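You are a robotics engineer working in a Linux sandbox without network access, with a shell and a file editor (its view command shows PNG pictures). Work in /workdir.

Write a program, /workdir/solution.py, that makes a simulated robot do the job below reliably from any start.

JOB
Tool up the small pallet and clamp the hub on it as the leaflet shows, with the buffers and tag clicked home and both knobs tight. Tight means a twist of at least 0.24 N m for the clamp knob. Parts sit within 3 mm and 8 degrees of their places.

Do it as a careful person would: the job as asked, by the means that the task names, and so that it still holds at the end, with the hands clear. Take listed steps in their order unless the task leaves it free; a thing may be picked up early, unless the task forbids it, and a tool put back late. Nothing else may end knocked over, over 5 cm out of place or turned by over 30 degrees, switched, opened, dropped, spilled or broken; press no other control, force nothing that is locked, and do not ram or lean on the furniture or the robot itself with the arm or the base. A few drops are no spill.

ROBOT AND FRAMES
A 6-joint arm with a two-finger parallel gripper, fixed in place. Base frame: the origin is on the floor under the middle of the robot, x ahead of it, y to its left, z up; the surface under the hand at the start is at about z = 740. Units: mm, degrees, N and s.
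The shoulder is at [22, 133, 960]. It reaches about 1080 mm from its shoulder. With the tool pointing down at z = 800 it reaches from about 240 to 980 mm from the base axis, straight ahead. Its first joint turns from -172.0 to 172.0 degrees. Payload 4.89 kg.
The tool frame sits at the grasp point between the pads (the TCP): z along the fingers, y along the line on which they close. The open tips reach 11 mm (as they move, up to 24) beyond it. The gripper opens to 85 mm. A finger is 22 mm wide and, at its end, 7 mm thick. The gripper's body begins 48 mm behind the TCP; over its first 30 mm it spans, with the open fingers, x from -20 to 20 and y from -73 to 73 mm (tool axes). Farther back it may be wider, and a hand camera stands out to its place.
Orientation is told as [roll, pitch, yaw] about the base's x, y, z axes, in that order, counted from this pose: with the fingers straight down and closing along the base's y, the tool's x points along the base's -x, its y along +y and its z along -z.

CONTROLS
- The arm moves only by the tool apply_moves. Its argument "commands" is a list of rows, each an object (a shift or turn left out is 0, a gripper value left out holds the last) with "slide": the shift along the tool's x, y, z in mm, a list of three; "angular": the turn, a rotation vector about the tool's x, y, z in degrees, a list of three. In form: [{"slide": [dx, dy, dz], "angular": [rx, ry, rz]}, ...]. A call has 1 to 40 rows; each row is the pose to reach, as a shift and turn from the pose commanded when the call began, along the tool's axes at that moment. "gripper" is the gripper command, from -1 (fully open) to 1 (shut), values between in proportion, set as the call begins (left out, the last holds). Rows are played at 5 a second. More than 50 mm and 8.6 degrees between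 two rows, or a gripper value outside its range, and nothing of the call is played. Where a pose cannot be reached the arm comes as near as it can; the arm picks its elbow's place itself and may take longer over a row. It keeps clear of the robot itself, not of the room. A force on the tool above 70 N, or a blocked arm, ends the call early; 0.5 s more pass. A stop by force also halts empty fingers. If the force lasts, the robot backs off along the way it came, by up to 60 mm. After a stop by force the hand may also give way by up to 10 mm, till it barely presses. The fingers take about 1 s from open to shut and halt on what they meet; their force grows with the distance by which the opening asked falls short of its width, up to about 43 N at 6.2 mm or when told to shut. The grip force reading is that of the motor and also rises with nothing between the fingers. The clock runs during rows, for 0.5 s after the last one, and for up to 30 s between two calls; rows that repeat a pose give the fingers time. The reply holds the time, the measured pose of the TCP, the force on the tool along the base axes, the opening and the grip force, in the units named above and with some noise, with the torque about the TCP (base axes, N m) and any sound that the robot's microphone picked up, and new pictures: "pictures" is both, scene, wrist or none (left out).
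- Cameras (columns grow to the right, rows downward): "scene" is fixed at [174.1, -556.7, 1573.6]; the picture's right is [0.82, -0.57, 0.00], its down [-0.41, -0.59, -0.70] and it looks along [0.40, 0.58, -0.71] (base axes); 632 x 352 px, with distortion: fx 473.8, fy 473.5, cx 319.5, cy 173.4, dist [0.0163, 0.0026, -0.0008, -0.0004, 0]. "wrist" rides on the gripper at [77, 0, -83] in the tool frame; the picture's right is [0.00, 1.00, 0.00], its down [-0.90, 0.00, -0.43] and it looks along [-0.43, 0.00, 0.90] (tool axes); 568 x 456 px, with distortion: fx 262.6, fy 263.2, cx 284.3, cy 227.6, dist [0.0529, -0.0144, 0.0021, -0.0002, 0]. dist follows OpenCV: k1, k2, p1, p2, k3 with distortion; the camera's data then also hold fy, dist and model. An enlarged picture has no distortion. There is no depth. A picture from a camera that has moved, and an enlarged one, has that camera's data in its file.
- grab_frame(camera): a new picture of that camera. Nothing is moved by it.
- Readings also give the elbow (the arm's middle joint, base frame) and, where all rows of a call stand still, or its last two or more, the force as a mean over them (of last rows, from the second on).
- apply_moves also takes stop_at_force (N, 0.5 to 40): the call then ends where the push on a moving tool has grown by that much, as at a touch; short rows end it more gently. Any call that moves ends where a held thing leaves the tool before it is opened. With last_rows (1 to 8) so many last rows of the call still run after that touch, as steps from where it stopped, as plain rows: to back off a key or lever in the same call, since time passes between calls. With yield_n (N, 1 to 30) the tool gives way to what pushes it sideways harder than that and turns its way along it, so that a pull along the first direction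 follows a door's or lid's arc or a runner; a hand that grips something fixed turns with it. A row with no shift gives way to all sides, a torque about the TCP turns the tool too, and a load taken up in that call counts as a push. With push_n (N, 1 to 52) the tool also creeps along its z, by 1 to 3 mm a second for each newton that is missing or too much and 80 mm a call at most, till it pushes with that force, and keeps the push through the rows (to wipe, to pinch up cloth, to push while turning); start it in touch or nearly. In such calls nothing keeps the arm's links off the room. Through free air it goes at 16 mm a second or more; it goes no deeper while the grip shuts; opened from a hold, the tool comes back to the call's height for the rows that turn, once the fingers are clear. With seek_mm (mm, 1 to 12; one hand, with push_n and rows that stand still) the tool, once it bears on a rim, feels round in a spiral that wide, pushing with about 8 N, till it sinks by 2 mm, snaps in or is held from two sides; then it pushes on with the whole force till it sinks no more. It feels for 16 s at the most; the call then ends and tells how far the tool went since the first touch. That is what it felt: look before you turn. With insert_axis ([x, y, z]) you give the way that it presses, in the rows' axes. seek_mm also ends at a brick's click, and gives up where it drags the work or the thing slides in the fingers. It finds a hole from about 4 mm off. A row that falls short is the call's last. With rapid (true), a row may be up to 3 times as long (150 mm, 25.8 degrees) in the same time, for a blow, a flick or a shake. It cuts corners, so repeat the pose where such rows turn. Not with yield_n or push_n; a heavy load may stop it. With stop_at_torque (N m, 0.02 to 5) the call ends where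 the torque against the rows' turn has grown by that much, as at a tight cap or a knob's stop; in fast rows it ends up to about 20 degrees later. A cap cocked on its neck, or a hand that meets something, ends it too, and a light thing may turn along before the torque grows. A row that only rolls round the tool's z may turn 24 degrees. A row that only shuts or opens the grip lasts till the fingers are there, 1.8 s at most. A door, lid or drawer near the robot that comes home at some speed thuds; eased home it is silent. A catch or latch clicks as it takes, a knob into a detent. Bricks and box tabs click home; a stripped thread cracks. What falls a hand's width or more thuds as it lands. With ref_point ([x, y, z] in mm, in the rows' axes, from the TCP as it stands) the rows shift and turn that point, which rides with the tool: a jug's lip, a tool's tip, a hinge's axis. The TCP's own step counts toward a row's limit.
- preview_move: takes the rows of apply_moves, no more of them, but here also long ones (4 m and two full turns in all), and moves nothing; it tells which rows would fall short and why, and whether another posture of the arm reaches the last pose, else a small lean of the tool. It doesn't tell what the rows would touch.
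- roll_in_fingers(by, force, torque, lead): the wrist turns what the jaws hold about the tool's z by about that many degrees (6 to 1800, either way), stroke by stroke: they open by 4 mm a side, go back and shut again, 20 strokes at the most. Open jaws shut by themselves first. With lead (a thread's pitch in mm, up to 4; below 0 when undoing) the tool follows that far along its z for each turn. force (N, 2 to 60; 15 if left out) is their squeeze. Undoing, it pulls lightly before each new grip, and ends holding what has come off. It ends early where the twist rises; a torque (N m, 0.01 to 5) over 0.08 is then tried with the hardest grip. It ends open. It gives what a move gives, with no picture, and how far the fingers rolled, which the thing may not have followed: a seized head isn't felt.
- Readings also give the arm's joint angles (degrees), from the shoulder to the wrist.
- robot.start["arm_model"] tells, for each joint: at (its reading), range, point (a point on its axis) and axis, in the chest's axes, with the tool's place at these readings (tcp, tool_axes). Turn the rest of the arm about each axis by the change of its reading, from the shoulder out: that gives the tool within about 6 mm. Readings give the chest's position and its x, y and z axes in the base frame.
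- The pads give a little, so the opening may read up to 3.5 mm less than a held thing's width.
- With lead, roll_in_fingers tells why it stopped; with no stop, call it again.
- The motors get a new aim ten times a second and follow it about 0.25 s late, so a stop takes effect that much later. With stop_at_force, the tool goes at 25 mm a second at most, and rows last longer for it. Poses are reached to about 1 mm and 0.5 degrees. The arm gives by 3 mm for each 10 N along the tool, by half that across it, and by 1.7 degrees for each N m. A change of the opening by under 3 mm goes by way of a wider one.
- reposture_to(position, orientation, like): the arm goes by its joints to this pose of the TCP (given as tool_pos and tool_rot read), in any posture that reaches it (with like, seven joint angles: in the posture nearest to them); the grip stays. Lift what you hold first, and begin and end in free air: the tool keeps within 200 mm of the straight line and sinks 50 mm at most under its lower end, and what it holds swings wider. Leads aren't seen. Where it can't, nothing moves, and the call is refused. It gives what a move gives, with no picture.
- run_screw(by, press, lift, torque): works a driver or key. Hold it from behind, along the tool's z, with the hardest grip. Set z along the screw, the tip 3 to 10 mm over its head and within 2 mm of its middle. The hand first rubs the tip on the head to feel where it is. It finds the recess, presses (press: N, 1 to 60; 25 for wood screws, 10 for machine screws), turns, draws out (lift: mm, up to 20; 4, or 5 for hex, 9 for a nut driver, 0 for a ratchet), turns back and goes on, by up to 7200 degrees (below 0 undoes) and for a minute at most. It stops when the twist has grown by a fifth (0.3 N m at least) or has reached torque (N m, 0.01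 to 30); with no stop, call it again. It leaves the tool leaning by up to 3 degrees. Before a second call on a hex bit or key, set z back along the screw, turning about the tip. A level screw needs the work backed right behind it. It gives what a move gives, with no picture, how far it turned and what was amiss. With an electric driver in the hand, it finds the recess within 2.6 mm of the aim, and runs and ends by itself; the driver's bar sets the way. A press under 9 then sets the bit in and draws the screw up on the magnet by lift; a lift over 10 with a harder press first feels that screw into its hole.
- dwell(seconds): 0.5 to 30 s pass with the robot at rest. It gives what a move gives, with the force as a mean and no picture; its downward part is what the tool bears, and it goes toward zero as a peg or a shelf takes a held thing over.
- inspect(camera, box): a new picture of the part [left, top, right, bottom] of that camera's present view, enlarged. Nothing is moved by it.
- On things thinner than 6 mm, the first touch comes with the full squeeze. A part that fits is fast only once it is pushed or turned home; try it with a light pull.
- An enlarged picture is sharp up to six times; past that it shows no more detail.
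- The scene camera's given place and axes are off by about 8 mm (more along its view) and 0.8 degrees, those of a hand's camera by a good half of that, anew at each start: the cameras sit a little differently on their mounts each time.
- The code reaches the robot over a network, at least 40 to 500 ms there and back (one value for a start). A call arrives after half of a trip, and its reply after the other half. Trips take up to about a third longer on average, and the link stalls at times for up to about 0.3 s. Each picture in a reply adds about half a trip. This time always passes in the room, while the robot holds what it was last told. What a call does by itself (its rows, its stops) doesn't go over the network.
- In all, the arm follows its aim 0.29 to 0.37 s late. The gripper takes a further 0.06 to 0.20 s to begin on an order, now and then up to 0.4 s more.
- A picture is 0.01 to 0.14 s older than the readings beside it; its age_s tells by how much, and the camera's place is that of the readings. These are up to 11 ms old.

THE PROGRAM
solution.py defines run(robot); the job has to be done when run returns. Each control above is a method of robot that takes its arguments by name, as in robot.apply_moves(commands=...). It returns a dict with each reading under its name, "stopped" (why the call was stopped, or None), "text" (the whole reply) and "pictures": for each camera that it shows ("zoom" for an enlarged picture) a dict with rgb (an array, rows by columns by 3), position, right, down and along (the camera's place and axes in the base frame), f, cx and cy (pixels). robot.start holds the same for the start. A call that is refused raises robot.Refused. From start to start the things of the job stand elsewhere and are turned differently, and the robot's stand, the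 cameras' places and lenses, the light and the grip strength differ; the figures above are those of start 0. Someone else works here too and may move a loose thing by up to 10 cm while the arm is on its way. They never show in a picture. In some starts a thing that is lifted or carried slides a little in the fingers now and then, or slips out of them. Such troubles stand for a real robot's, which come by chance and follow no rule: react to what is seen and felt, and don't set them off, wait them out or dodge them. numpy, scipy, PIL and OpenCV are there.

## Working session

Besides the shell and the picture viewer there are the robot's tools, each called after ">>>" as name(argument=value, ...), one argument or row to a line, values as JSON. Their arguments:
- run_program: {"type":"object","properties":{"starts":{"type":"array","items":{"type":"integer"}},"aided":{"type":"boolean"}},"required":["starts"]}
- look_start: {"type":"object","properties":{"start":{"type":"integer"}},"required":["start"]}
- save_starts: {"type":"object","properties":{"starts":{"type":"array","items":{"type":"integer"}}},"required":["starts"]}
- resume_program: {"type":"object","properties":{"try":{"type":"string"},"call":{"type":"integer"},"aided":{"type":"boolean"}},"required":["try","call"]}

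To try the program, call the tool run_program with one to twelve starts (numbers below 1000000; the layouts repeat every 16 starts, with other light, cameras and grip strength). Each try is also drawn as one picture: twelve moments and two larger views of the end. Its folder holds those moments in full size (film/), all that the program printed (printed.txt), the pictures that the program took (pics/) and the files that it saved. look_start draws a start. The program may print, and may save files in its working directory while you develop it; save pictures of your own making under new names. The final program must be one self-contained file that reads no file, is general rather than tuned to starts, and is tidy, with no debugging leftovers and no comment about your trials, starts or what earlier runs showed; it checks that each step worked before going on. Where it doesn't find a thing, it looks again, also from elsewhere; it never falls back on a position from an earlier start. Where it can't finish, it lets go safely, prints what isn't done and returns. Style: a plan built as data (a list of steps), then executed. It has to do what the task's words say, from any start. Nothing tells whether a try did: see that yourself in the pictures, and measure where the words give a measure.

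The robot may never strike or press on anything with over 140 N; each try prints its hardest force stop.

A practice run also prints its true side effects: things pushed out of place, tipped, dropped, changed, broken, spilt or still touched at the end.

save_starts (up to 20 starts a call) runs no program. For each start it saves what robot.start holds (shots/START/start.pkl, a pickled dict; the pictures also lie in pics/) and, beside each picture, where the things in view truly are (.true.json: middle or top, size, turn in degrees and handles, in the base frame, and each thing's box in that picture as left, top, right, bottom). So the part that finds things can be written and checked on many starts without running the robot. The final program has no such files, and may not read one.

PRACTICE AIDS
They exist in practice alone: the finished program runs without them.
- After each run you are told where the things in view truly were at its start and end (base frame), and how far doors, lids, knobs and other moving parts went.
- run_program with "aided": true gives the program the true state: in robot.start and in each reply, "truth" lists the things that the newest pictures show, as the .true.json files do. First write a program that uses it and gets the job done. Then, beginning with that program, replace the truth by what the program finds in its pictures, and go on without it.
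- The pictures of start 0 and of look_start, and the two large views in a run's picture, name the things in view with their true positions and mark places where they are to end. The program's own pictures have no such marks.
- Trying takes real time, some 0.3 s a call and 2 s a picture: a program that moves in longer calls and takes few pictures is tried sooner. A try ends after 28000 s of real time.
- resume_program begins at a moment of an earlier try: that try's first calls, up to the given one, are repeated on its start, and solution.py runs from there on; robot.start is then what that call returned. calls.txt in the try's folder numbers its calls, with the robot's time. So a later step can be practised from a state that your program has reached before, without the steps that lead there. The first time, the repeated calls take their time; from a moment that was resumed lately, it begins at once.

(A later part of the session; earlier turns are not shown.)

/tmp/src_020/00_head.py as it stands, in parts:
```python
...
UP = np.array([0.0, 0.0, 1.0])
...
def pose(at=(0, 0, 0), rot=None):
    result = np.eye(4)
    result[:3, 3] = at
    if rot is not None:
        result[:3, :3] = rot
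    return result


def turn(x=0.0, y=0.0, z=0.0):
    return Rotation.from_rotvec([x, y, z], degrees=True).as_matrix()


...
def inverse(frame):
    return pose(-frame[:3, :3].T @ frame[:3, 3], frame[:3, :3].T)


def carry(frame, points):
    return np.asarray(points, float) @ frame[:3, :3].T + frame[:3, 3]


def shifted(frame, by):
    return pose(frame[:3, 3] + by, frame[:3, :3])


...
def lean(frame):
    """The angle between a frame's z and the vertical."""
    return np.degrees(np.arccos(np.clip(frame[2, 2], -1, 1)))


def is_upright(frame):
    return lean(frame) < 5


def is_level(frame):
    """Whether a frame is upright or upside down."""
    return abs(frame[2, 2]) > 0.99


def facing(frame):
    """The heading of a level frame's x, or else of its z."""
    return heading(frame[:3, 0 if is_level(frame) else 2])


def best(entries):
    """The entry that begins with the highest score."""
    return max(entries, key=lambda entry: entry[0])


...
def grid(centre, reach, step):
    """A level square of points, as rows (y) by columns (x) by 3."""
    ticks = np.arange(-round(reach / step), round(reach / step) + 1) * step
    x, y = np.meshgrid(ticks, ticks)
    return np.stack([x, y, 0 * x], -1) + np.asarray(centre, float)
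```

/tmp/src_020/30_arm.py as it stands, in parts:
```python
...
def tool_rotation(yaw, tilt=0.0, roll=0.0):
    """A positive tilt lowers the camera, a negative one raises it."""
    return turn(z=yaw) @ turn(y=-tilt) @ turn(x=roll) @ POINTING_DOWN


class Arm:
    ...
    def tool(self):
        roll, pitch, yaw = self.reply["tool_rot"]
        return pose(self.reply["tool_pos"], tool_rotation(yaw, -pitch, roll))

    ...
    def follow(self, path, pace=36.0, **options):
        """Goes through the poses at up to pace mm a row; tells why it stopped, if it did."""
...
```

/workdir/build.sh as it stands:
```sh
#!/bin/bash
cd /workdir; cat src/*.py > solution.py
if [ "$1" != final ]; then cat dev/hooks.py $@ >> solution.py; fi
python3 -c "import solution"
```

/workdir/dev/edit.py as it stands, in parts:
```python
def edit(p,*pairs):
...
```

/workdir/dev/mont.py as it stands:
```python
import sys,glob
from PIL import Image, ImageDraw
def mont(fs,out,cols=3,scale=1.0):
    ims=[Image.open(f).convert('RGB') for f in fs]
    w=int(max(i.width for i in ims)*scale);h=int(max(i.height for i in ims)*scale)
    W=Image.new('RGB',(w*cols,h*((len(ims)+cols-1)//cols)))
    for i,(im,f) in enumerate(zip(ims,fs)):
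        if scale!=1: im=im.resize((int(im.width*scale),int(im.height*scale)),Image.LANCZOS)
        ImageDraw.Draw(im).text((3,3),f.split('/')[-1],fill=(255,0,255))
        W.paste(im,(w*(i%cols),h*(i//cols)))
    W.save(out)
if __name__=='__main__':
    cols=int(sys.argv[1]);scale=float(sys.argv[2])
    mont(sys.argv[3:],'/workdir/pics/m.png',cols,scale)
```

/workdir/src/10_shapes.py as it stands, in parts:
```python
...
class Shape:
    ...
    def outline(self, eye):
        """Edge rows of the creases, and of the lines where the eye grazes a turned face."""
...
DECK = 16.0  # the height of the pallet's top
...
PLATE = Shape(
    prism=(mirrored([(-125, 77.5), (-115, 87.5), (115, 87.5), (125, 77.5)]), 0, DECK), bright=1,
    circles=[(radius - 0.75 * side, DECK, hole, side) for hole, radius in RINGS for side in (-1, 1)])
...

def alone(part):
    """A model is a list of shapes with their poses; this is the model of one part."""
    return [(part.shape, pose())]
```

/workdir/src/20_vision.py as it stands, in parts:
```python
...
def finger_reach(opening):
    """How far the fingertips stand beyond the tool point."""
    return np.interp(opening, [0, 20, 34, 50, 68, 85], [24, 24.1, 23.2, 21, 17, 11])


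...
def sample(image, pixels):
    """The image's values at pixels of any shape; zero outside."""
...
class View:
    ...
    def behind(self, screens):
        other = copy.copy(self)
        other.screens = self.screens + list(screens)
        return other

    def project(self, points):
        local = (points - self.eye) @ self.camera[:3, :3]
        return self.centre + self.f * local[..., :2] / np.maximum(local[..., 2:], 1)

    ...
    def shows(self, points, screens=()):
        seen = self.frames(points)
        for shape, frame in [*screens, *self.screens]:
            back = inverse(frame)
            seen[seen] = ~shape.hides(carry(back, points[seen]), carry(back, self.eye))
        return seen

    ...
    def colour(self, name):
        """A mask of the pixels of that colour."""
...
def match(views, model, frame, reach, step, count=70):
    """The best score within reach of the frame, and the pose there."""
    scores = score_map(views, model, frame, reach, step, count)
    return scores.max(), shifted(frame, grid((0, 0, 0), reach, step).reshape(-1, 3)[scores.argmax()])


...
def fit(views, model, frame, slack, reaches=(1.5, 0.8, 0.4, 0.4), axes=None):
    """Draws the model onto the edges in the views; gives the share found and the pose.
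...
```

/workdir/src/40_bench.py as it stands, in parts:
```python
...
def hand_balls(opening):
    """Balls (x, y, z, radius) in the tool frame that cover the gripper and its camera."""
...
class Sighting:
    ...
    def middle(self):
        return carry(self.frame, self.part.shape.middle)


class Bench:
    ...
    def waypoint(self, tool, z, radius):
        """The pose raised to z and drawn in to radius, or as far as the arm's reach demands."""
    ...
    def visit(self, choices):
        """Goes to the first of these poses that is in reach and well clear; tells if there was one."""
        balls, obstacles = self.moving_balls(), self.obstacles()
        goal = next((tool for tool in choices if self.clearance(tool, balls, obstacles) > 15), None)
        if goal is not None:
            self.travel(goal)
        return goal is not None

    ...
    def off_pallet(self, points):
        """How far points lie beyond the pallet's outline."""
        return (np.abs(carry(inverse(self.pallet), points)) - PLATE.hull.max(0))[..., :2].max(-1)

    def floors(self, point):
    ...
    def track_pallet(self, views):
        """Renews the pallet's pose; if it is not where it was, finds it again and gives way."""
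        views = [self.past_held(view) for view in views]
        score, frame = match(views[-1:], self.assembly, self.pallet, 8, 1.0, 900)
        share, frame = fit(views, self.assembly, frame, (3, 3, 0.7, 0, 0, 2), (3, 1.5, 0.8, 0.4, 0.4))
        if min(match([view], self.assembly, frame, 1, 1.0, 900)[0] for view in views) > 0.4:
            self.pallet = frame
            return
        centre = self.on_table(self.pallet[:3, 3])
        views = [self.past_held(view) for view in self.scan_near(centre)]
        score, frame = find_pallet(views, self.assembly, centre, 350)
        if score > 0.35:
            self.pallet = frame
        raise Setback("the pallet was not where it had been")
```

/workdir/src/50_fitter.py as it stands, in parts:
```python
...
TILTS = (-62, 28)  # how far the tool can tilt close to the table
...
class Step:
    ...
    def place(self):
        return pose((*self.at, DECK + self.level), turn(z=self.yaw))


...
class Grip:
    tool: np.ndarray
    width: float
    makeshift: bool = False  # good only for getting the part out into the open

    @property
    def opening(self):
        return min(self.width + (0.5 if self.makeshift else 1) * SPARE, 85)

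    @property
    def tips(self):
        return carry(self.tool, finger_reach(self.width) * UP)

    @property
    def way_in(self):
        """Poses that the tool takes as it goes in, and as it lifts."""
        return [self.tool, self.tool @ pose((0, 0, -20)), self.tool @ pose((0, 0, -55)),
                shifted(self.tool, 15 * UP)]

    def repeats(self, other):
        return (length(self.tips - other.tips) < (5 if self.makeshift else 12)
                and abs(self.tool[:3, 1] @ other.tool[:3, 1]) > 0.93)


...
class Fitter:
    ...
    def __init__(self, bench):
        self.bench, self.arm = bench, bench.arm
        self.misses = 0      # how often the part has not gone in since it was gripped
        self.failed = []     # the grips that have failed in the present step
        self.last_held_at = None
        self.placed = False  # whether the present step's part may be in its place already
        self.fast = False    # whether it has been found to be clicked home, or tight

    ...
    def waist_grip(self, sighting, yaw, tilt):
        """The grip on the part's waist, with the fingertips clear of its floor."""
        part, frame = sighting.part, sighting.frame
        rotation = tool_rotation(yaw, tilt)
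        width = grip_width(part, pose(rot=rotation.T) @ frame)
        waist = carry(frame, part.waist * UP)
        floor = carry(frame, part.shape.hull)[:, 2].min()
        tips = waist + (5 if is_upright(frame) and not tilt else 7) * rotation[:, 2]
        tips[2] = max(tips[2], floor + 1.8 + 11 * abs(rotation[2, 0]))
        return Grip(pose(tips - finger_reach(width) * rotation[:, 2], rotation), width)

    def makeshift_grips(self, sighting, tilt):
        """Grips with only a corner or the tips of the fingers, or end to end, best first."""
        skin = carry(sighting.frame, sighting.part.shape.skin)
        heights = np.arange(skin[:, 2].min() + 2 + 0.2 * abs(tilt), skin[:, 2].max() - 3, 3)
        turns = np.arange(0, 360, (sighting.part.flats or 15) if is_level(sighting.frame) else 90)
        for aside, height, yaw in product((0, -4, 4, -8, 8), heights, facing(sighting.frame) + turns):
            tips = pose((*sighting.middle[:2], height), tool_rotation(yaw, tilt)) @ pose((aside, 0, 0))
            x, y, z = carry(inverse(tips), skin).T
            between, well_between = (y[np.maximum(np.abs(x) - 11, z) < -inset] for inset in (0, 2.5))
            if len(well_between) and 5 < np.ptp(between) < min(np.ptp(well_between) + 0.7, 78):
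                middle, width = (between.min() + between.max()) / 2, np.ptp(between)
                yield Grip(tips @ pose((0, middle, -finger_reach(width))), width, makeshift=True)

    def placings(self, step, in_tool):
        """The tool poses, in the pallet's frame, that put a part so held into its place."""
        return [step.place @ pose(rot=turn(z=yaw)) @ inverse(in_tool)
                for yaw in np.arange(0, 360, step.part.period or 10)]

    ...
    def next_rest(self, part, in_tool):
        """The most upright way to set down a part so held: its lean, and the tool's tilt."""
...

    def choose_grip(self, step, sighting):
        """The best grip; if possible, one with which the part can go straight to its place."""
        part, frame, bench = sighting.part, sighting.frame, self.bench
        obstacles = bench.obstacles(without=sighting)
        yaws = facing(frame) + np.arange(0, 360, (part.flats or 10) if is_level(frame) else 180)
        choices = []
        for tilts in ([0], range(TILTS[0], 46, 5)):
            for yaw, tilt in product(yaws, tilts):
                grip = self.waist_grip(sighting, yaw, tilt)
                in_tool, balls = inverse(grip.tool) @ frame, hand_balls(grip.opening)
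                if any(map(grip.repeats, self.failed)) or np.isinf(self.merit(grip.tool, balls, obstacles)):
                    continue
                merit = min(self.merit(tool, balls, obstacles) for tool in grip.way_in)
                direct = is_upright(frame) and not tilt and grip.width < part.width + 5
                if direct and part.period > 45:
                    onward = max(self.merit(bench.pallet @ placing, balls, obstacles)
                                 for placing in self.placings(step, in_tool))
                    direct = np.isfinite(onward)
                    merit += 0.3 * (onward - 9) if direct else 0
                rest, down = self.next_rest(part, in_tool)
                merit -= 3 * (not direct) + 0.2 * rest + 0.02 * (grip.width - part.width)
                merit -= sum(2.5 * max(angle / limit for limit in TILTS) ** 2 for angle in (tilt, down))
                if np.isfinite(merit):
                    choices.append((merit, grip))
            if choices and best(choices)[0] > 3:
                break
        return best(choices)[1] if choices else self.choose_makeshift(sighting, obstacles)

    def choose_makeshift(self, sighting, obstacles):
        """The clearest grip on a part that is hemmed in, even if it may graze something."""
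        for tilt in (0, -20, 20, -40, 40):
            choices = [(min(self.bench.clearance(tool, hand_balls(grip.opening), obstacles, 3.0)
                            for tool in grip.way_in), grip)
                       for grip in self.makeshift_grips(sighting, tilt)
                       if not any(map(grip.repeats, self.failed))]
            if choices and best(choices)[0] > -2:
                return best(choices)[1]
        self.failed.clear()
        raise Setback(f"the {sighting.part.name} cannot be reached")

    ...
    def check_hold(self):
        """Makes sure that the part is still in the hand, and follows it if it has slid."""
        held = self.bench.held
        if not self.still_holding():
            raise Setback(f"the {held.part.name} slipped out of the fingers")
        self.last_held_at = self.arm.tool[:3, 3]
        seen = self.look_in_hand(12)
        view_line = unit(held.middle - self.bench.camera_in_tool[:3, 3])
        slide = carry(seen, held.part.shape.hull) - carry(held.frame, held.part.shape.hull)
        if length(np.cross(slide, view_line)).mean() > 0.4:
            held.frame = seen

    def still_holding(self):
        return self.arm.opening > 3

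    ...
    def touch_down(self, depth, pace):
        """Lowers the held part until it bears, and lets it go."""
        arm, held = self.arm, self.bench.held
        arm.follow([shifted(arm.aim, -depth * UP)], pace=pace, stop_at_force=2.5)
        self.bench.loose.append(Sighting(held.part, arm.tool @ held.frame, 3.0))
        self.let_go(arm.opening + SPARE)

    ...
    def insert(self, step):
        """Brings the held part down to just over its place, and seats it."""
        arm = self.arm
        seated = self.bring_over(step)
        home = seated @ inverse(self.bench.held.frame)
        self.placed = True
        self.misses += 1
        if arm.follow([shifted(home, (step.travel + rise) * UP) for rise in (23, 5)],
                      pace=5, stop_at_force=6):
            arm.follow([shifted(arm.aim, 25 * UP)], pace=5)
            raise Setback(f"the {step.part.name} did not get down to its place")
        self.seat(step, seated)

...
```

```bash
cd /workdir && cat seg.sh; grep -n "== flanged hub" runs/021_start18/printed.txt; awk '/== flanged hub/{f=1} /== clamp knob/{f=0} f' runs/021_start18/printed.txt | sed 's/  */ /g' | grep -v "track_pallet" | cut -c1-190 | head -60
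```

```text
#!/bin/bash
# seg.sh RUN FROM TO [v]: log between two calls; v keeps the per-call lines
awk -v a=$2 -v b=$3 '/^      #/{n=substr($1,2)+0} n>=a&&n<=b' $(ls -d /workdir/runs/$1* | head -1)/printed.txt | { [ "$4" = v ] && cat || grep -v '^      #\|match track'; } | sed 's/  */ /g; s/stop_at_force/saf/; s/stopped in row/STOP/; s/: the force on the tool changed.*//' | cut -c1-${W:-190}
580:== flanged hub (0, 0) call 321 t544.8 cpu80
== flanged hub (0, 0) call 321 t544.8 cpu80
 grasp [39. -0.] r 899 
 #322 t546.3 apply 1 {'gripper': -1.0} [402.0, 193.0, 874.2] [0.0, -0.2, 160.7] F [0.6, 0.2, -0.1] Mz 0.02 o 85.2 
 #323 t551.2 apply 21 {} [783.3, 536.3, 896.2] [-0.3, 0.3, 39.4] F [-0.4, 0.9, -0.2] Mz 0.0 o 85.2 
 #324 pic117
 match locate likeness 1.11 [781.2 536.1 741.1] lean0.0 yaw-0.8
 grasp [39. -0.] r 899 
 #325 t553.1 apply 1 {'gripper': -0.22} [783.2, 536.3, 896.0] [-0.2, 0.3, 39.5] F [0.3, -0.7, 0.5] Mz 0.0 o 52.2 
 #326 t555.2 apply 7 {} [781.8, 536.7, 829.3] [-0.2, 0.3, 39.5] F [-0.1, 0.1, -0.4] Mz -0.03 o 52.2 
 #327 pic118
 match pick likeness 1.14 [781.2 536. 741.4] lean0.0 yaw-0.8
 grasp [39. -0.] r 899 
 #328 t559.6 apply 11 {'stop_at_force': 8} [781.5, 536.2, 778.3] [-0.2, 0.3, 39.5] F [0.5, 1.0, -0.4] Mz 0.01 o 52.2 
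 #329 t561.1 apply 1 {'gripper': 1.0} [781.5, 535.7, 778.8] [0.0, 0.2, 39.5] F [-0.1, 0.2, -0.6] Mz 0.01 o 39.3 
 #330 pic119
 inhand 0 [-0.07 -0.07 37.71] ax[0.3 0. ] yaw-139.3 exp [-0.12 -0. 37.41] ax[0.2 0. ] yaw-139.7
 #331 t562.7 apply 4 {'stop_at_force': 15} [781.1, 536.5, 794.8] [0.0, 0.2, 39.5] F [0.6, 0.4, -2.9] Mz 0.01 o 39.3 
 #332 t566.8 apply 17 {} [539.7, 221.0, 919.1] [-0.1, 0.4, 31.6] F [-0.6, 0.1, -2.6] Mz 0.0 o 39.3 
 #333 pic120
 pallet [478.7 185.7 740.6] lean0.0 yaw170.7
 #334 t569.1 apply 7 {} [478.6, 186.8, 861.4] [-0.1, 0.4, 31.7] F [-0.1, -0.4, -2.8] Mz -0.01 o 39.3 
 #335 pic121
 pallet [478.5 185.6 740.5] lean0.0 yaw170.7
 #336 pic122
 inhand 0 [-0.09 -0.08 37.75] ax[0.3 0. ] yaw-139.2 exp [-0.07 -0.07 37.71] ax[0.3 0. ] yaw-139.3
 #337 t571.8 apply 7 {'stop_at_force': 6} [478.8, 186.4, 836.6] [-0.1, 0.4, 31.7] F [-0.5, 0.9, -2.5] Mz -0.01 o 39.3 
 #338 t577.2 apply 25 {'stop_at_force': 5} [478.7, 185.4, 809.8] [-0.1, 0.4, 31.7] F [-0.5, 0.1, -3.1] Mz 0.0 o 39.3 stopped in row 24: the force on the tool changed by as much as was asked;
 lower left -0.4 xy [ 0.11 -0.38] []
 #339 t578.3 apply 1 {'gripper': -0.13} [478.8, 185.5, 809.9] [-0.1, 0.4, 31.7] F [-0.2, 0.7, -0.3] Mz -0.02 o 47.8 
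 #340 t580.6 apply 8 {} [479.1, 186.2, 854.6] [-0.1, 0.4, 31.7] F [0.0, 0.0, -0.1] Mz 0.0 o 47.8 
 #341 t582.3 apply 5 {} [461.6, 175.0, 894.1] [-0.1, 0.4, 31.7] F [0.0, -0.5, 0.8] Mz -0.01 o 47.8 
 #342 t583.8 apply 1 {'gripper': -1.0} [461.7, 175.0, 894.0] [-0.1, 0.4, 31.7] F [0.0, -0.1, -1.0] Mz -0.01 o 85.1 
 #343 pic123
 pallet [478.6 185.2 741. ] lean0.0 yaw170.8
 match examine likeness 1.13 [478.9 184.6 772.7] lean0.0 yaw170.5
 examine [0. 0. 0.] 0.88
== strap clamp (-71, 0) call 343 t583.8 cpu84
 grasp [-51. -0.] r 692 
 #344 t585.1 apply 1 {'gripper': -1.0} [461.7, 175.0, 894.0] [-0.1, 0.4, 31.7] F [-0.1, -0.6, -0.7] Mz -0.05 o 85.1 
 #345 t589.0 apply 16 {} [543.1, 483.9, 857.6] [-0.2, -0.1, -51.4] F [0.3, 0.4, 0.1] Mz 0.03 o 85.1 
 #346 pic124
 match locate likeness 1.08 [503.8 531.1 740.8] lean0.0 yaw-51.0
 grasp [-51. -0.] r 692 
 #347 t590.7 apply 1 {'gripper': 0.16} [543.2, 483.8, 857.7] [-0.2, -0.1, -51.4] F [-0.9, -0.6, 0.4] Mz -0.03 o 35.4 
 #348 t592.7 apply 7 {} [504.0, 530.6, 818.8] [-0.2, -0.1, -51.4] F [-0.7, 0.5, 0.1] Mz 0.03 o 35.4 
 #349 pic125
 match pick likeness 1.16 [503.8 531.2 740.6] lean0.0 yaw-51.0
 grasp [-51. -0.] r 692 
 #350 t596.9 apply 12 {'stop_at_force': 8} [504.6, 530.6, 766.8] [-0.2, -0.1, -50.9] F [0.7, 0.8, 0.7] Mz 0.0 o 35.4 
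 #351 t598.2 apply 1 {'gripper': 1.0} [504.6, 530.5, 766.9] [-0.2, -0.1, -50.9] F [0.4, 0.4, 0.7] Mz 0.0 o 24.0 
 #352 pic126
 inhand 0 [ 1.07 -0.06 26.36] ax[ 0.1 -0.2] yaw-179.9 exp [ 1.05 0.03 26.31] ax[-0.1 -0.2] yaw-180.0
 #353 t599.8 apply 4 {'stop_at_force': 15} [504.2, 530.5, 781.6] [-0.2, -0.1, -50.9] F [-0.6, 0.2, -1.1] Mz 0.04 o 24.0 
 #354 t603.9 apply 17 {} [618.6, 163.2, 930.9] [-0.5, 0.2, -9.2] F [0.3, 0.1, -1.6] Mz 0.05 o 24.0 
 #355 pic127
 pallet [478.8 186. 741.1] lean0.0 yaw170.7
 #356 t606.4 apply 8 {} [549.6, 174.8, 863.0] [-0.5, 0.1, -9.2] F [-0.2, -0.5, -1.1] Mz 0.0 o 24.0 
 #357 pic128
 pallet [478.8 185.4 741. ] lean0.0 yaw170.9
 #358 pic129
```

```bash
cd /workdir && cat dev/pics.py | head -20; python3 dev/pics.py 021_start18 2 1 117-118 123-123 157-157
```

```text
import sys,glob,re,subprocess
# pics.py run cols scale call [call...]: montage of the pictures taken at those calls (a-b for ranges)
r=sorted(glob.glob(f'/workdir/runs/{sys.argv[1]}*'))[0]
fs=sorted(glob.glob(r+'/pics/*zoom.png'),key=lambda f:int(f.split('/')[-1].split('_')[0]))
m={int(a):int(b) for a,b in re.findall(r'#(\d+) pic(\d+)',open(r+'/printed.txt').read())}
sel=[]
for a in sys.argv[4:]:
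    lo,hi=(list(map(int,a.split('-')))*2)[:2] if '-' in a else (int(a),int(a))
    sel+=[(c,fs[m[c]-1]) for c in sorted(m) if lo<=c<=hi and m[c]<=len(fs)]
print(len(fs),[(c,f.split('/')[-1][:-9]) for c,f in sel])
subprocess.run(['python3','/workdir/dev/mont.py',sys.argv[2],sys.argv[3]]+[f for c,f in sel])
157 [(157, '182')]
```

View /workdir/pics/m.png

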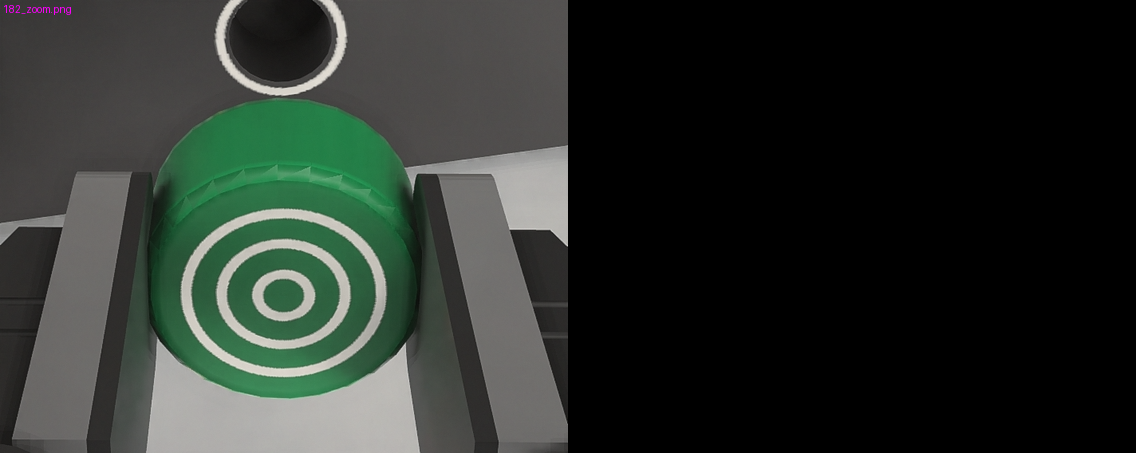

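```bash
cd /workdir && python3 dev/pics.py 021_start18 2 1 324-327 343 476-481; ls pics | head -80
```

```text
157 [(324, '362'), (327, '365'), (343, '382'), (480, '528')]
all_scene.png
m.png
m1.png
z.png
```

View /workdir/pics/m.png

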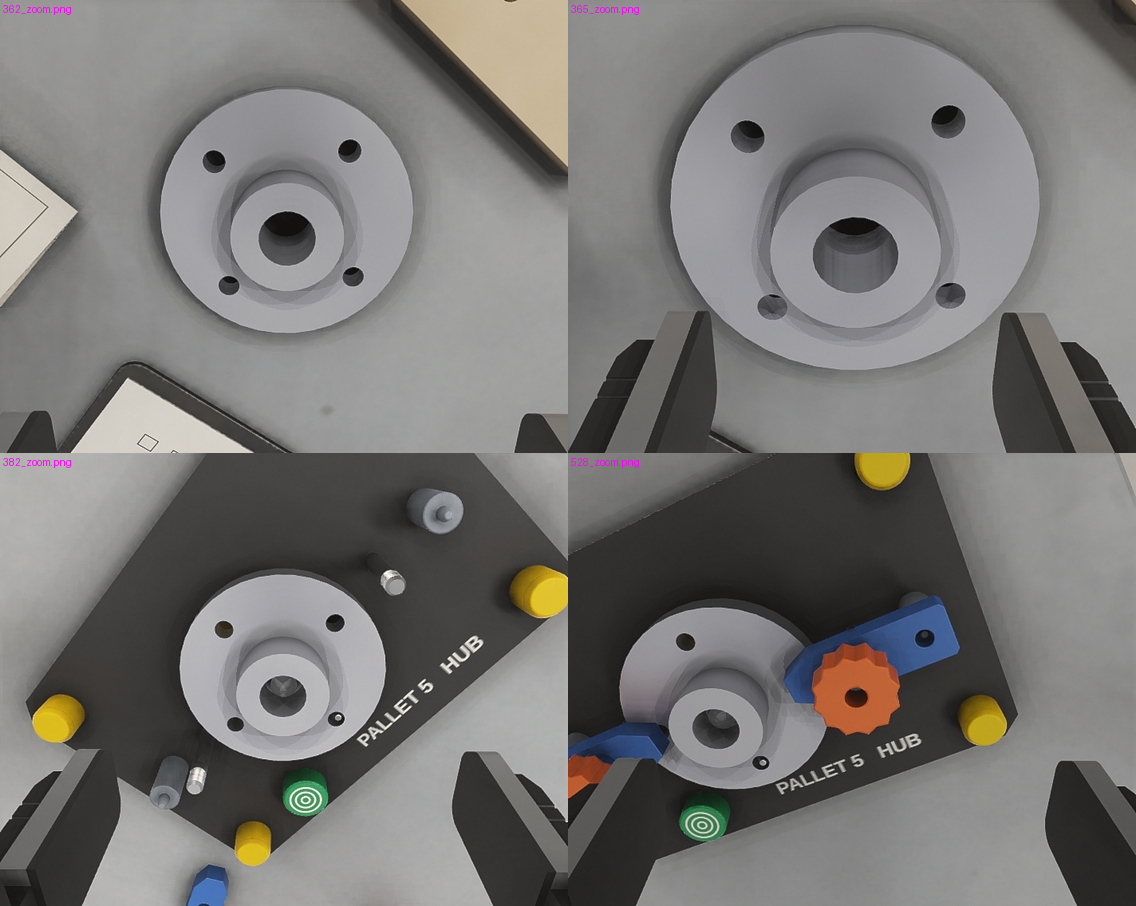

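```bash
cd /workdir && cp -r src /tmp/src_021 && awk 'length>100{print FILENAME":"FNR": "length": "$0}' src/*.py | sed 's/src\///; s/_[a-z]*\.py//' ; cat dev/edit.py
```

```text
10:138: 104:         return [pose()] + [lie for lie in self.shape.lies if len(self.shape.profile) or lean(lie) < 170]
10:166: 102:     circles=[(4.9, 12, (-7, 0), 1), (4, 12, (25, 0), 1)]), "blue", 24, 7.5, 0.8, period=360, flats=90)
10:182: 101:     circles=[(radius - 0.75 * side, DECK, hole, side) for hole, radius in RINGS for side in (-1, 1)])
20:166: 103:             total += np.einsum("yxpk,pk->yx", sample(field, view.project(points + shifts[:, :, None])),
20:175: 101:     return scores.max(), shifted(frame, grid((0, 0, 0), reach, step).reshape(-1, 3)[scores.argmax()])
20:278: 102:     shown = np.concatenate([sample(view.colour(part.colour), view.project(points))[view.shows(points)]
20:349: 102:         beyond = (np.abs(grid((0, 0, 0), 180, 4.0) @ turn(z=yaw)) - PLATE.hull.max(0))[..., :2].max(2)
40:100: 102:             distances = obstacles.query(group[:, :3], distance_upper_bound=enough + group[:, 3].max())
40:139: 102:                 yield [start, first, self.waypoint(first, z, np.inf), self.waypoint(first, z, radius),
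40:167: 103:         """Goes to the first of these poses that is in reach and well clear; tells if there was one."""
40:215: 102:             if self.visit([pose(deck - rotation @ offset + rise * UP, rotation) for rise in (0, 70)]):
40:323: 102:         return view.behind([(self.held.part.shape, view.tool @ self.held.frame)] if self.held else [])
40:329: 102:         share, frame = fit(views, self.assembly, frame, (3, 3, 0.7, 0, 0, 2), (3, 1.5, 0.8, 0.4, 0.4))
50:84: 102:         for aside, height, yaw in product((0, -4, 4, -8, 8), heights, facing(sighting.frame) + turns):
50:85: 103:             tips = pose((*sighting.middle[:2], height), tool_rotation(yaw, tilt)) @ pose((aside, 0, 0))
50:87: 101:             between, well_between = (y[np.maximum(np.abs(x) - 11, z) < -inset] for inset in (0, 2.5))
50:125: 108:                 if any(map(grip.repeats, self.failed)) or np.isinf(self.merit(grip.tool, balls, obstacles)):
50:136: 104:                 merit -= sum(2.5 * max(angle / limit for limit in TILTS) ** 2 for angle in (tilt, down))
50:197: 102:         if arm.follow([shifted(arm.aim, 15 * UP)], pace=5, stop_at_force=15) and self.still_holding():
50:355: 101:         home = pose(seated[:3, 3] - arm.tool[:3, :3] @ self.bench.held.frame[:3, 3], arm.aim[:3, :3])
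50:421: 102:         """Turns a seated knob on until it is well tight or the fingers slip; tells if it is tight."""
def edit(p,*pairs):
    import glob
    p=glob.glob('/workdir/src/'+p+'*')[0] if '/' not in p else p
    s=open(p).read()
    for a,b in pairs:
        if isinstance(a,tuple): i=s.index(a[0]); j=s.index(a[1],i) if a[1] else len(s); s=s[:i]+b+s[j:]
        else: assert a in s,a; s=s.replace(a,b)
    open(p,'w').write(s)
```

```bash
cd /workdir && cat > /tmp/e.py <<'EOF'
exec(open('/workdir/dev/edit.py').read())
edit('10',
('''        return [pose()] + [lie for lie in self.shape.lies if len(self.shape.profile) or lean(lie) < 170]
''','''        return [pose()] + [lie for lie in self.shape.lies
                           if len(self.shape.profile) or lean(lie) < 170]
'''),
('''(4, 12, (25, 0), 1)]), "blue", 24, 7.5, 0.8, period=360, flats=90)''','''(4, 12, (25, 0), 1)]),
    "blue", 24, 7.5, 0.8, period=360, flats=90)'''),
('''    circles=[(radius - 0.75 * side, DECK, hole, side) for hole, radius in RINGS for side in (-1, 1)])''',
'''    circles=[(radius - 0.75 * side, DECK, hole, side)
             for hole, radius in RINGS for side in (-1, 1)])'''))
edit('20',
('''            total += np.einsum("yxpk,pk->yx", sample(field, view.project(points + shifts[:, :, None])),
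                               doubled)
''','''            edges = sample(field, view.project(points + shifts[:, :, None]))
            total += np.einsum("yxpk,pk->yx", edges, doubled)
'''),
('''    return scores.max(), shifted(frame, grid((0, 0, 0), reach, step).reshape(-1, 3)[scores.argmax()])
''','''    shifts = grid((0, 0, 0), reach, step).reshape(-1, 3)
    return scores.max(), shifted(frame, shifts[scores.argmax()])
'''),
('''    shown = np.concatenate([sample(view.colour(part.colour), view.project(points))[view.shows(points)]
                            for view in views])
''','''    shown = np.concatenate([
        sample(view.colour(part.colour), view.project(points))[view.shows(points)]
        for view in views])
'''),
('''        beyond = (np.abs(grid((0, 0, 0), 180, 4.0) @ turn(z=yaw)) - PLATE.hull.max(0))[..., :2].max(2)
''','''        beyond = beyond_plate(grid((0, 0, 0), 180, 4.0) @ turn(z=yaw))
'''))
edit('10',('''def alone(part):''','''def beyond_plate(points):
    """How far points in the pallet's frame lie beyond its outline."""
    return (np.abs(points) - PLATE.hull.max(0))[..., :2].max(-1)


def alone(part):'''))
edit('40',
('''        return (np.abs(carry(inverse(self.pallet), points)) - PLATE.hull.max(0))[..., :2].max(-1)
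''','''        return beyond_plate(carry(inverse(self.pallet), points))
'''),
('''        """How far points lie beyond the pallet's outline."""
''',''),
('''            distances = obstacles.query(group[:, :3], distance_upper_bound=enough + group[:, 3].max())
            gaps.append(np.min(distances[0] - group[:, 3]))
''','''            centres, radii = group[:, :3], group[:, 3]
            distances = obstacles.query(centres, distance_upper_bound=enough + radii.max())[0]
            gaps.append(np.min(distances - radii))
'''),
('''                yield [start, first, self.waypoint(first, z, np.inf), self.waypoint(first, z, radius),
                       self.waypoint(last, z, radius), self.waypoint(last, z, np.inf), last, goal]
''','''                up = [self.waypoint(first, z, np.inf), self.waypoint(first, z, radius)]
                down = [self.waypoint(last, z, radius), self.waypoint(last, z, np.inf)]
                yield [start, first, *up, *down, last, goal]
'''),
('''Goes to the first of these poses that is in reach and well clear; tells if there was one.''','''Goes to the first of these poses that is in reach and well clear; tells if one was.'''),
('''            if self.visit([pose(deck - rotation @ offset + rise * UP, rotation) for rise in (0, 70)]):
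''','''            tool = pose(deck - rotation @ offset, rotation)
            if self.visit([tool, shifted(tool, 70 * UP)]):
'''),
('''        return view.behind([(self.held.part.shape, view.tool @ self.held.frame)] if self.held else [])
''','''        held = self.held
        return view.behind([(held.part.shape, view.tool @ held.frame)]) if held else view
'''),
('''        score, frame = match(views[-1:], self.assembly, self.pallet, 8, 1.0, 900)
        share, frame = fit(views, self.assembly, frame, (3, 3, 0.7, 0, 0, 2), (3, 1.5, 0.8, 0.4, 0.4))
''','''        frame = match(views[-1:], self.assembly, self.pallet, 8, 1.0, 900)[1]
        frame = fit(views, self.assembly, frame, (3, 3, 0.7, 0, 0, 2), (3, 1.5, 0.8, 0.4, 0.4))[1]
'''))
edit('50',
(('''        skin = carry(sighting.frame, sighting.part.shape.skin)
        heights''','''            if len(well_between)'''),'''        part, frame = sighting.part, sighting.frame
        skin = carry(frame, part.shape.skin)
        heights = np.arange(skin[:, 2].min() + 2 + 0.2 * abs(tilt), skin[:, 2].max() - 3, 3)
        yaws = facing(frame) + np.arange(0, 360, (part.flats or 15) if is_level(frame) else 90)
        for aside, height, yaw in product((0, -4, 4, -8, 8), heights, yaws):
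            centred = pose((*sighting.middle[:2], height), tool_rotation(yaw, tilt))
            tips = centred @ pose((aside, 0, 0))
            x, y, z = carry(inverse(tips), skin).T
            depth = -np.maximum(np.abs(x) - 11, z)
            between, well_between = y[depth > 0], y[depth > 2.5]
'''),
(('''    def choose_grip(self''','''    def choose_makeshift'''),'''    def rate_grip(self, step, sighting, grip, obstacles):
        """How good a grip is; best is one with which the part can go straight to its place."""
        part, frame = sighting.part, sighting.frame
        in_tool, balls = inverse(grip.tool) @ frame, hand_balls(grip.opening)
        if any(map(grip.repeats, self.failed)) or np.isinf(self.merit(grip.tool, balls, obstacles)):
            return -np.inf
        merit = min(self.merit(tool, balls, obstacles) for tool in grip.way_in)
        direct = is_upright(frame) and is_level(grip.tool) and grip.width < part.width + 5
        if direct and part.period > 45:
            onward = max(self.merit(self.bench.pallet @ placing, balls, obstacles)
                         for placing in self.placings(step, in_tool))
            direct = np.isfinite(onward)
            merit += 0.3 * (onward - 9) if direct else 0
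        rest, down = self.next_rest(part, in_tool)
        strain = sum(max(tilt / limit for limit in TILTS) ** 2 for tilt in (grip.tilt, down))
        return (merit - 3 * (not direct) - 0.2 * rest - 0.02 * (grip.width - part.width)
                - 2.5 * strain)

    def choose_grip(self, step, sighting):
        """The best grip from straight above, or else a tilted one, or else a makeshift."""
        part, frame = sighting.part, sighting.frame
        obstacles = self.bench.obstacles(without=sighting)
        yaws = facing(frame) + np.arange(0, 360, (part.flats or 10) if is_level(frame) else 180)
        choices = []
        for tilts in ([0], range(TILTS[0], 46, 5)):
            grips = [self.waist_grip(sighting, yaw, tilt) for yaw, tilt in product(yaws, tilts)]
            choices += [(self.rate_grip(step, sighting, grip, obstacles), grip) for grip in grips]
            merit, grip = best(choices)
            if merit > 3:
                break
        return grip if np.isfinite(merit) else self.choose_makeshift(sighting, obstacles)

'''),
('''        direct = is_upright(frame) and is_level(grip.tool) and''','''        direct = is_upright(frame) and not grip.tilt and'''),
('''    tool: np.ndarray
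    width: float
    makeshift''','''    tool: np.ndarray
    tilt: float
    width: float
    makeshift'''),
('''rotation[:, 2], rotation), width)''','''rotation[:, 2], rotation), tilt, width)'''),
('''                yield Grip(tips @ pose((0, middle, -finger_reach(width))), width, makeshift=True)
''','''                tool = tips @ pose((0, middle, -finger_reach(width)))
                yield Grip(tool, tilt, width, makeshift=True)
'''),
('''        if arm.follow([shifted(arm.aim, 15 * UP)], pace=5, stop_at_force=15) and self.still_holding():
''','''        stopped = arm.follow([shifted(arm.aim, 15 * UP)], pace=5, stop_at_force=15)
        if stopped and self.still_holding():
'''),
('''        arm = self.arm
        home = pose(seated[:3, 3] - arm.tool[:3, :3] @ self.bench.held.frame[:3, 3], arm.aim[:3, :3])
''','''        arm, held = self.arm, self.bench.held
        home = pose(seated[:3, 3] - arm.tool[:3, :3] @ held.frame[:3, 3], arm.aim[:3, :3])
'''),
('''Turns a seated knob on until it is well tight or the fingers slip; tells if it is tight.''','''Turns a seated knob until it is well tight or the fingers slip; tells if it is tight.'''),
('''        self.last_held_at = None
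''','''        self.last_held_at = self.arm.tool[:3, 3]
'''))
EOF
python3 /tmp/e.py && awk 'length>100{print FILENAME":"FNR": "length": "$0}' src/*.py; ./build.sh && cat /tmp/t_g.py | head -30
```

```text
exec(open('/workdir/dev/lib.py').read())
print({p.name:[round(lean(r)) for r in p.rests] for p in ALL})
def show(f,s):
    f.failed=[]
    for k in range(3):
        t=time.time()
        try: g=f.choose_grip(PLAN[3],s); print('  ',g.makeshift,round(g.width,1),(g.tips-s.middle).round(1),'closing',round(heading(g.tool[:3,1])),'lean',round(180-lean(g.tool)),'gap',round(f.bench.clearance(g.tool,hand_balls(g.opening),f.bench.obstacles(without=s)),1),round(time.time()-t,1)); f.failed.append(g)
        except Setback as e: print(e)
for r,c in (('020_start1',191),('020_start10',148)):
    f=state(r,c); b=f.bench; s=max((x for x in b.loose if x.part is BUFFER),key=lambda x:x.score); print(r); show(f,s)
f=state('020_start8',164); b=f.bench; b.held=None; V=views_of('020_start8',165,178,b); t=time.time()
b.take_stock(V,np.array([620,230,740.]),240,BUFFER); print([(s.part.name,round(s.score,2),s.middle.round(),round(lean(s.frame))) for s in b.loose if s.part is BUFFER],time.time()-t)
for s in b.loose:
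    if s.part is BUFFER and b.off_pallet(s.middle)<0: show(f,s)
```

>>> run_program(
  starts=[40,19,21,23,25],
)

```text
start 40: the program ran to its end; ended at 1295 s after 525 calls; force stops 0; side effects: none; picture: runs/022_start40/film.png
truly, at the start (base frame, mm): small pallet middle [661.0, 147.0, 773.0], turned 91.0 degrees; rest pad middle [571.0, 457.0, 752.0], turned 110.0 degrees; rest pad middle [802.0, 274.0, 752.0], turned -154.0 degrees; rest pad middle [741.0, 358.0, 752.0], turned 48.0 degrees; centre pin middle [749.0, 548.0, 763.0], turned -104.0 degrees; index pin middle [543.0, 298.0, 758.0], turned 87.0 degrees; heel post middle [842.0, -95.0, 762.0], turned -43.0 degrees; strap clamp middle [484.0, 242.0, 746.0], turned -6.0 degrees; heel post middle [490.0, -40.0, 762.0], turned 138.0 degrees; strap clamp middle [608.0, -19.0, 746.0], turned 1.0 degrees; flanged hub middle [789.0, 433.0, 756.0], turned -90.0 degrees; corner buffer middle [658.0, -275.0, 753.0], turned 111.0 degrees; corner buffer middle [529.0, 58.0, 753.0], turned -178.0 degrees; corner buffer middle [503.0, -85.0, 753.0], turned -4.0 degrees; corner buffer middle [728.0, -316.0, 753.0], turned 43.0 degrees; data tag middle [785.0, 38.0, 750.0], turned 43.0 degrees
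truly, at the end (base frame, mm): small pallet middle [662.0, 147.0, 773.0], turned 90.0 degrees; rest pad middle [626.0, 147.0, 758.0], turned -164.0 degrees; centre pin middle [662.0, 147.0, 769.0], turned -134.0 degrees; index pin middle [697.0, 148.0, 764.0], turned 67.0 degrees; heel post middle [662.0, 52.0, 768.0], turned -121.0 degrees; strap clamp middle [662.0, 218.0, 789.0], turned 90.0 degrees; heel post middle [662.0, 244.0, 768.0], turned -122.0 degrees; strap clamp middle [661.0, 77.0, 789.0], turned -89.0 degrees; flanged hub middle [662.0, 148.0, 787.0], turned -90.0 degrees; corner buffer middle [593.0, 253.0, 760.0], turned -119.0 degrees; corner buffer middle [730.0, 42.0, 760.0], turned -178.0 degrees; corner buffer middle [729.0, 254.0, 760.0], turned 36.0 degrees; corner buffer middle [594.0, 41.0, 760.0], turned -38.0 degrees; data tag middle [728.0, 92.0, 759.0], turned 34.0 degrees; clamp knob middle [662.0, 83.0, 808.0], turned 169.0 degrees; clamp knob middle [661.0, 211.0, 808.0], turned -6.0 degrees
                                                                                                                                                                                                                                                                                                                                                                                                                                                                                                                                                                                                                                                                                                                                                                                                                                                                                                                                                                                                                                                                                                                                                                                                                                                                                                                                                                                                         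                                                                                                                                                                                                                                                                                                                                                                                                                                                                                                                                                                                                                                                                                                                                                                                                                                                                                                                                                                                                                                                                                                                                                       calls 525 pics 160 cpu 87 real 1132

start 19: the program ran to its end; ended at 1461 s after 579 calls; force stops 0; side effects: none; picture: runs/022_start19/film.png
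truly, at the start (base frame, mm): small pallet middle [578.0, 498.0, 773.0], turned -45.0 degrees; rest pad middle [543.0, 717.0, 752.0], turned -59.0 degrees; rest pad middle [370.0, 572.0, 752.0], turned 113.0 degrees; rest pad middle [232.0, 648.0, 752.0], turned -62.0 degrees; centre pin middle [289.0, 857.0, 763.0], turned 150.0 degrees; index pin middle [306.0, 409.0, 758.0], turned -2.0 degrees; heel post middle [756.0, 414.0, 762.0], turned 107.0 degrees; strap clamp middle [427.0, 425.0, 746.0], turned 172.0 degrees; heel post middle [730.0, 174.0, 762.0], turned 138.0 degrees; strap clamp middle [985.0, 310.0, 746.0], turned -39.0 degrees; flanged hub middle [405.0, 851.0, 756.0], turned -44.0 degrees; corner buffer middle [686.0, 558.0, 753.0], turned -92.0 degrees; corner buffer middle [866.0, 152.0, 753.0], turned -50.0 degrees; corner buffer middle [537.0, 186.0, 753.0], turned 48.0 degrees; corner buffer middle [909.0, 413.0, 753.0], turned 51.0 degrees; data tag middle [583.0, 316.0, 750.0], turned 4.0 degrees
truly, at the end (base frame, mm): small pallet middle [576.0, 498.0, 773.0], turned -45.0 degrees; rest pad middle [541.0, 507.0, 758.0], turned 15.0 degrees; centre pin middle [576.0, 498.0, 769.0], turned 114.0 degrees; index pin middle [551.0, 474.0, 764.0], turned -8.0 degrees; heel post middle [508.0, 566.0, 768.0], turned -150.0 degrees; strap clamp middle [625.0, 447.0, 789.0], turned -45.0 degrees; heel post middle [643.0, 429.0, 768.0], turned 102.0 degrees; strap clamp middle [527.0, 548.0, 789.0], turned 135.0 degrees; flanged hub middle [576.0, 498.0, 787.0], turned -46.0 degrees; corner buffer middle [602.0, 375.0, 760.0], turned -178.0 degrees; corner buffer middle [453.0, 525.0, 760.0], turned 94.0 degrees; corner buffer middle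 [699.0, 470.0, 760.0], turned 20.0 degrees; corner buffer middle [550.0, 621.0, 760.0], turned 115.0 degrees; data tag middle [490.0, 491.0, 759.0], turned 29.0 degrees; clamp knob middle [531.0, 543.0, 808.0], turned 64.0 degrees; clamp knob middle [621.0, 452.0, 808.0], turned -47.0 degrees
                                                                                                                                                                                                                                                                                                                                                                                                                                                                                                                                                                                                                                                                                                                                                                                                                                                                                                                                                                                                                                                                                                                                                                                                                                                                                                                                                                                                                                                                                                                                                                                                                                                                                                                                                                                                                                                                                                                                                                                                                                                                                                                                                                                         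                                                                                                                                                                                                                                                                                                                                                                      calls 579 pics 183 cpu 115 real 1217

start 21: the program ran to its end; ended at 1340 s after 536 calls; force stops 0; side effects: none; picture: runs/022_start21/film.png
truly, at the start (base frame, mm): small pallet middle [710.0, 300.0, 773.0], turned -90.0 degrees; rest pad middle [479.0, 332.0, 752.0], turned 178.0 degrees; rest pad middle [554.0, 280.0, 752.0], turned -71.0 degrees; rest pad middle [651.0, 476.0, 752.0], turned -130.0 degrees; centre pin middle [803.0, 487.0, 763.0], turned 77.0 degrees; index pin middle [489.0, 297.0, 758.0], turned -21.0 degrees; heel post middle [506.0, 80.0, 762.0], turned -146.0 degrees; strap clamp middle [448.0, 532.0, 746.0], turned -72.0 degrees; heel post middle [930.0, 63.0, 762.0], turned -61.0 degrees; strap clamp middle [500.0, 167.0, 746.0], turned -41.0 degrees; flanged hub middle [835.0, 706.0, 756.0], turned -83.0 degrees; corner buffer middle [720.0, -161.0, 753.0], turned -152.0 degrees; corner buffer middle [559.0, 347.0, 753.0], turned 4.0 degrees; corner buffer middle [516.0, -31.0, 753.0], turned -177.0 degrees; corner buffer middle [833.0, 244.0, 753.0], turned -60.0 degrees; data tag middle [765.0, 131.0, 750.0], turned -142.0 degrees
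truly, at the end (base frame, mm): small pallet middle [710.0, 300.0, 773.0], turned -90.0 degrees; rest pad middle [692.0, 268.0, 758.0], turned 120.0 degrees; centre pin middle [710.0, 299.0, 769.0], turned 67.0 degrees; index pin middle [675.0, 300.0, 764.0], turned -91.0 degrees; heel post middle [710.0, 396.0, 768.0], turned -69.0 degrees; strap clamp middle [710.0, 370.0, 789.0], turned 90.0 degrees; heel post middle [711.0, 204.0, 768.0], turned -61.0 degrees; strap clamp middle [711.0, 228.0, 789.0], turned -90.0 degrees; flanged hub middle [711.0, 300.0, 787.0], turned 91.0 degrees; corner buffer middle [778.0, 406.0, 760.0], turned -82.0 degrees; corner buffer middle [642.0, 406.0, 760.0], turned 95.0 degrees; corner buffer middle [778.0, 194.0, 760.0], turned -176.0 degrees; corner buffer middle [642.0, 194.0, 760.0], turned 30.0 degrees; data tag middle [644.0, 356.0, 759.0], turned -122.0 degrees; clamp knob middle [710.0, 364.0, 808.0], turned -107.0 degrees; clamp knob middle [710.0, 236.0, 808.0], turned 3.0 degrees
                                                                                                                                                                                                                                                                                                                                                                                                                                                                                                                                                                                                                                                                                                                                                                                                                                                                                                                                                                                                                                                                                                                                                                                                                                                                                                                                                                                                       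                                                                                                                                                                                                                                                                                                                                                                                                                                                                                                                                                                                                                                                                                                                                                                                                                                                                                                                                                                                                                                                                                                                                                         calls 536 pics 171 cpu 97 real 1066

start 23: the program ran to its end; ended at 1626 s after 635 calls; force stops 0; side effects: none; picture: runs/022_start23/film.png
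truly, at the start (base frame, mm): small pallet middle [640.0, 304.0, 773.0], turned -12.0 degrees; rest pad middle [825.0, 452.0, 752.0], turned -147.0 degrees; rest pad middle [821.0, 509.0, 752.0], turned 6.0 degrees; rest pad middle [779.0, 737.0, 752.0], turned 114.0 degrees; centre pin middle [517.0, 454.0, 763.0], turned -4.0 degrees; index pin middle [617.0, 632.0, 758.0], turned -86.0 degrees; heel post middle [537.0, -106.0, 762.0], turned -41.0 degrees; strap clamp middle [592.0, 484.0, 746.0], turned -15.0 degrees; heel post middle [722.0, 159.0, 762.0], turned 30.0 degrees; strap clamp middle [593.0, 105.0, 746.0], turned 152.0 degrees; flanged hub middle [830.0, 610.0, 756.0], turned -90.0 degrees; corner buffer middle [791.0, 146.0, 753.0], turned -98.0 degrees; corner buffer middle [868.0, -33.0, 753.0], turned 134.0 degrees; corner buffer middle [826.0, 205.0, 753.0], turned -78.0 degrees; corner buffer middle [578.0, -84.0, 753.0], turned -177.0 degrees; data tag middle [792.0, -142.0, 750.0], turned 118.0 degrees
truly, at the end (base frame, mm): small pallet middle [641.0, 306.0, 773.0], turned -13.0 degrees; centre pin middle [641.0, 306.0, 769.0], turned 13.0 degrees; index pin middle [633.0, 272.0, 764.0], turned -91.0 degrees; heel post middle [547.0, 327.0, 768.0], turned 146.0 degrees; strap clamp middle [572.0, 322.0, 789.0], turned 168.0 degrees; heel post middle [734.0, 284.0, 768.0], turned 29.0 degrees; strap clamp middle [709.0, 291.0, 789.0], turned -13.0 degrees; flanged hub middle [641.0, 306.0, 787.0], turned 77.0 degrees; corner buffer middle [552.0, 396.0, 760.0], turned -11.0 degrees; corner buffer middle [759.0, 349.0, 760.0], turned 142.0 degrees; corner buffer middle [729.0, 216.0, 760.0], turned -111.0 degrees; corner buffer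 middle [522.0, 263.0, 760.0], turned 60.0 degrees; data tag middle [571.0, 254.0, 759.0], turned 16.0 degrees; clamp knob middle [703.0, 292.0, 808.0], turned 138.0 degrees; clamp knob middle [578.0, 320.0, 808.0], turned 149.0 degrees; buffer board middle [700.0, 10.0, 749.0], turned -90.0 degrees
                                                                                                                                                                                                                                                                                                                                                                                                                                                                                                                                                                                                                                                                                                                                                                                                                                                                                                                                                                                                                                                                                                                                                                                                                                                                                                                                                                                                                                                                                                                                                                                                                                                                                                                                                                                                                                                                                                                                                                                                                                                                                                                                                                                   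                                                                                                                                                                                                                                                                                                                                                                            calls 635 pics 193 cpu 127 real 1316

start 25: the program ran to its end; ended at 1508 s after 550 calls; force stops 0; side effects: none; picture: runs/022_start25/film.png
truly, at the start (base frame, mm): small pallet middle [670.0, 355.0, 773.0], turned -2.0 degrees; rest pad middle [616.0, 712.0, 752.0], turned 51.0 degrees; rest pad middle [617.0, 519.0, 752.0], turned 22.0 degrees; rest pad middle [839.0, 495.0, 752.0], turned -159.0 degrees; centre pin middle [817.0, 714.0, 763.0], turned -64.0 degrees; index pin middle [758.0, 482.0, 758.0], turned 161.0 degrees; heel post middle [802.0, 150.0, 762.0], turned -56.0 degrees; strap clamp middle [809.0, 638.0, 746.0], turned 168.0 degrees; heel post middle [700.0, 214.0, 762.0], turned 9.0 degrees; strap clamp middle [623.0, 205.0, 746.0], turned -13.0 degrees; flanged hub middle [646.0, 807.0, 756.0], turned -106.0 degrees; corner buffer middle [507.0, 123.0, 753.0], turned -57.0 degrees; corner buffer middle [787.0, -30.0, 753.0], turned -105.0 degrees; corner buffer middle [488.0, 258.0, 753.0], turned 175.0 degrees; corner buffer middle [657.0, -48.0, 753.0], turned 96.0 degrees; data tag middle [743.0, 217.0, 750.0], turned -142.0 degrees
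truly, at the end (base frame, mm): small pallet middle [670.0, 353.0, 773.0], turned -1.0 degrees; rest pad middle [671.0, 389.0, 758.0], turned 30.0 degrees; rest pad middle [639.0, 336.0, 758.0], turned -170.0 degrees; centre pin middle [671.0, 353.0, 769.0], turned 113.0 degrees; index pin middle [669.0, 318.0, 764.0], turned 129.0 degrees; heel post middle [766.0, 351.0, 768.0], turned -47.0 degrees; strap clamp middle [742.0, 352.0, 789.0], turned -1.0 degrees; heel post middle [575.0, 355.0, 768.0], turned 167.0 degrees; strap clamp middle [600.0, 355.0, 789.0], turned 179.0 degrees; flanged hub middle [671.0, 353.0, 787.0], turned -2.0 degrees; corner buffer middle [775.0, 283.0, 760.0], turned -58.0 degrees; corner buffer middle [778.0, 419.0, 760.0], turned -26.0 degrees; corner buffer middle [566.0, 424.0, 760.0], turned -76.0 degrees; corner buffer middle [563.0, 288.0, 760.0], turned 35.0 degrees; data tag middle [613.0, 289.0, 759.0], turned 97.0 degrees; clamp knob middle [734.0, 352.0, 808.0], turned -121.0 degrees
                                                                                                                                                                                                                                                                                                                                                                                                                                                                                                                                                                                                                                                                                                                                                                                                                                                                                                                                                                                                                                                                                                                                                                                                                                                                                                                                                                                                         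                                                                                                                                                                                                                                                                                                                                                                                                                                                                                                                                                                                                                                                                                                                                                                                                                                                                                                                                                                                                                                                                                                                                                       calls 550 pics 169 cpu 96 real 1166
```

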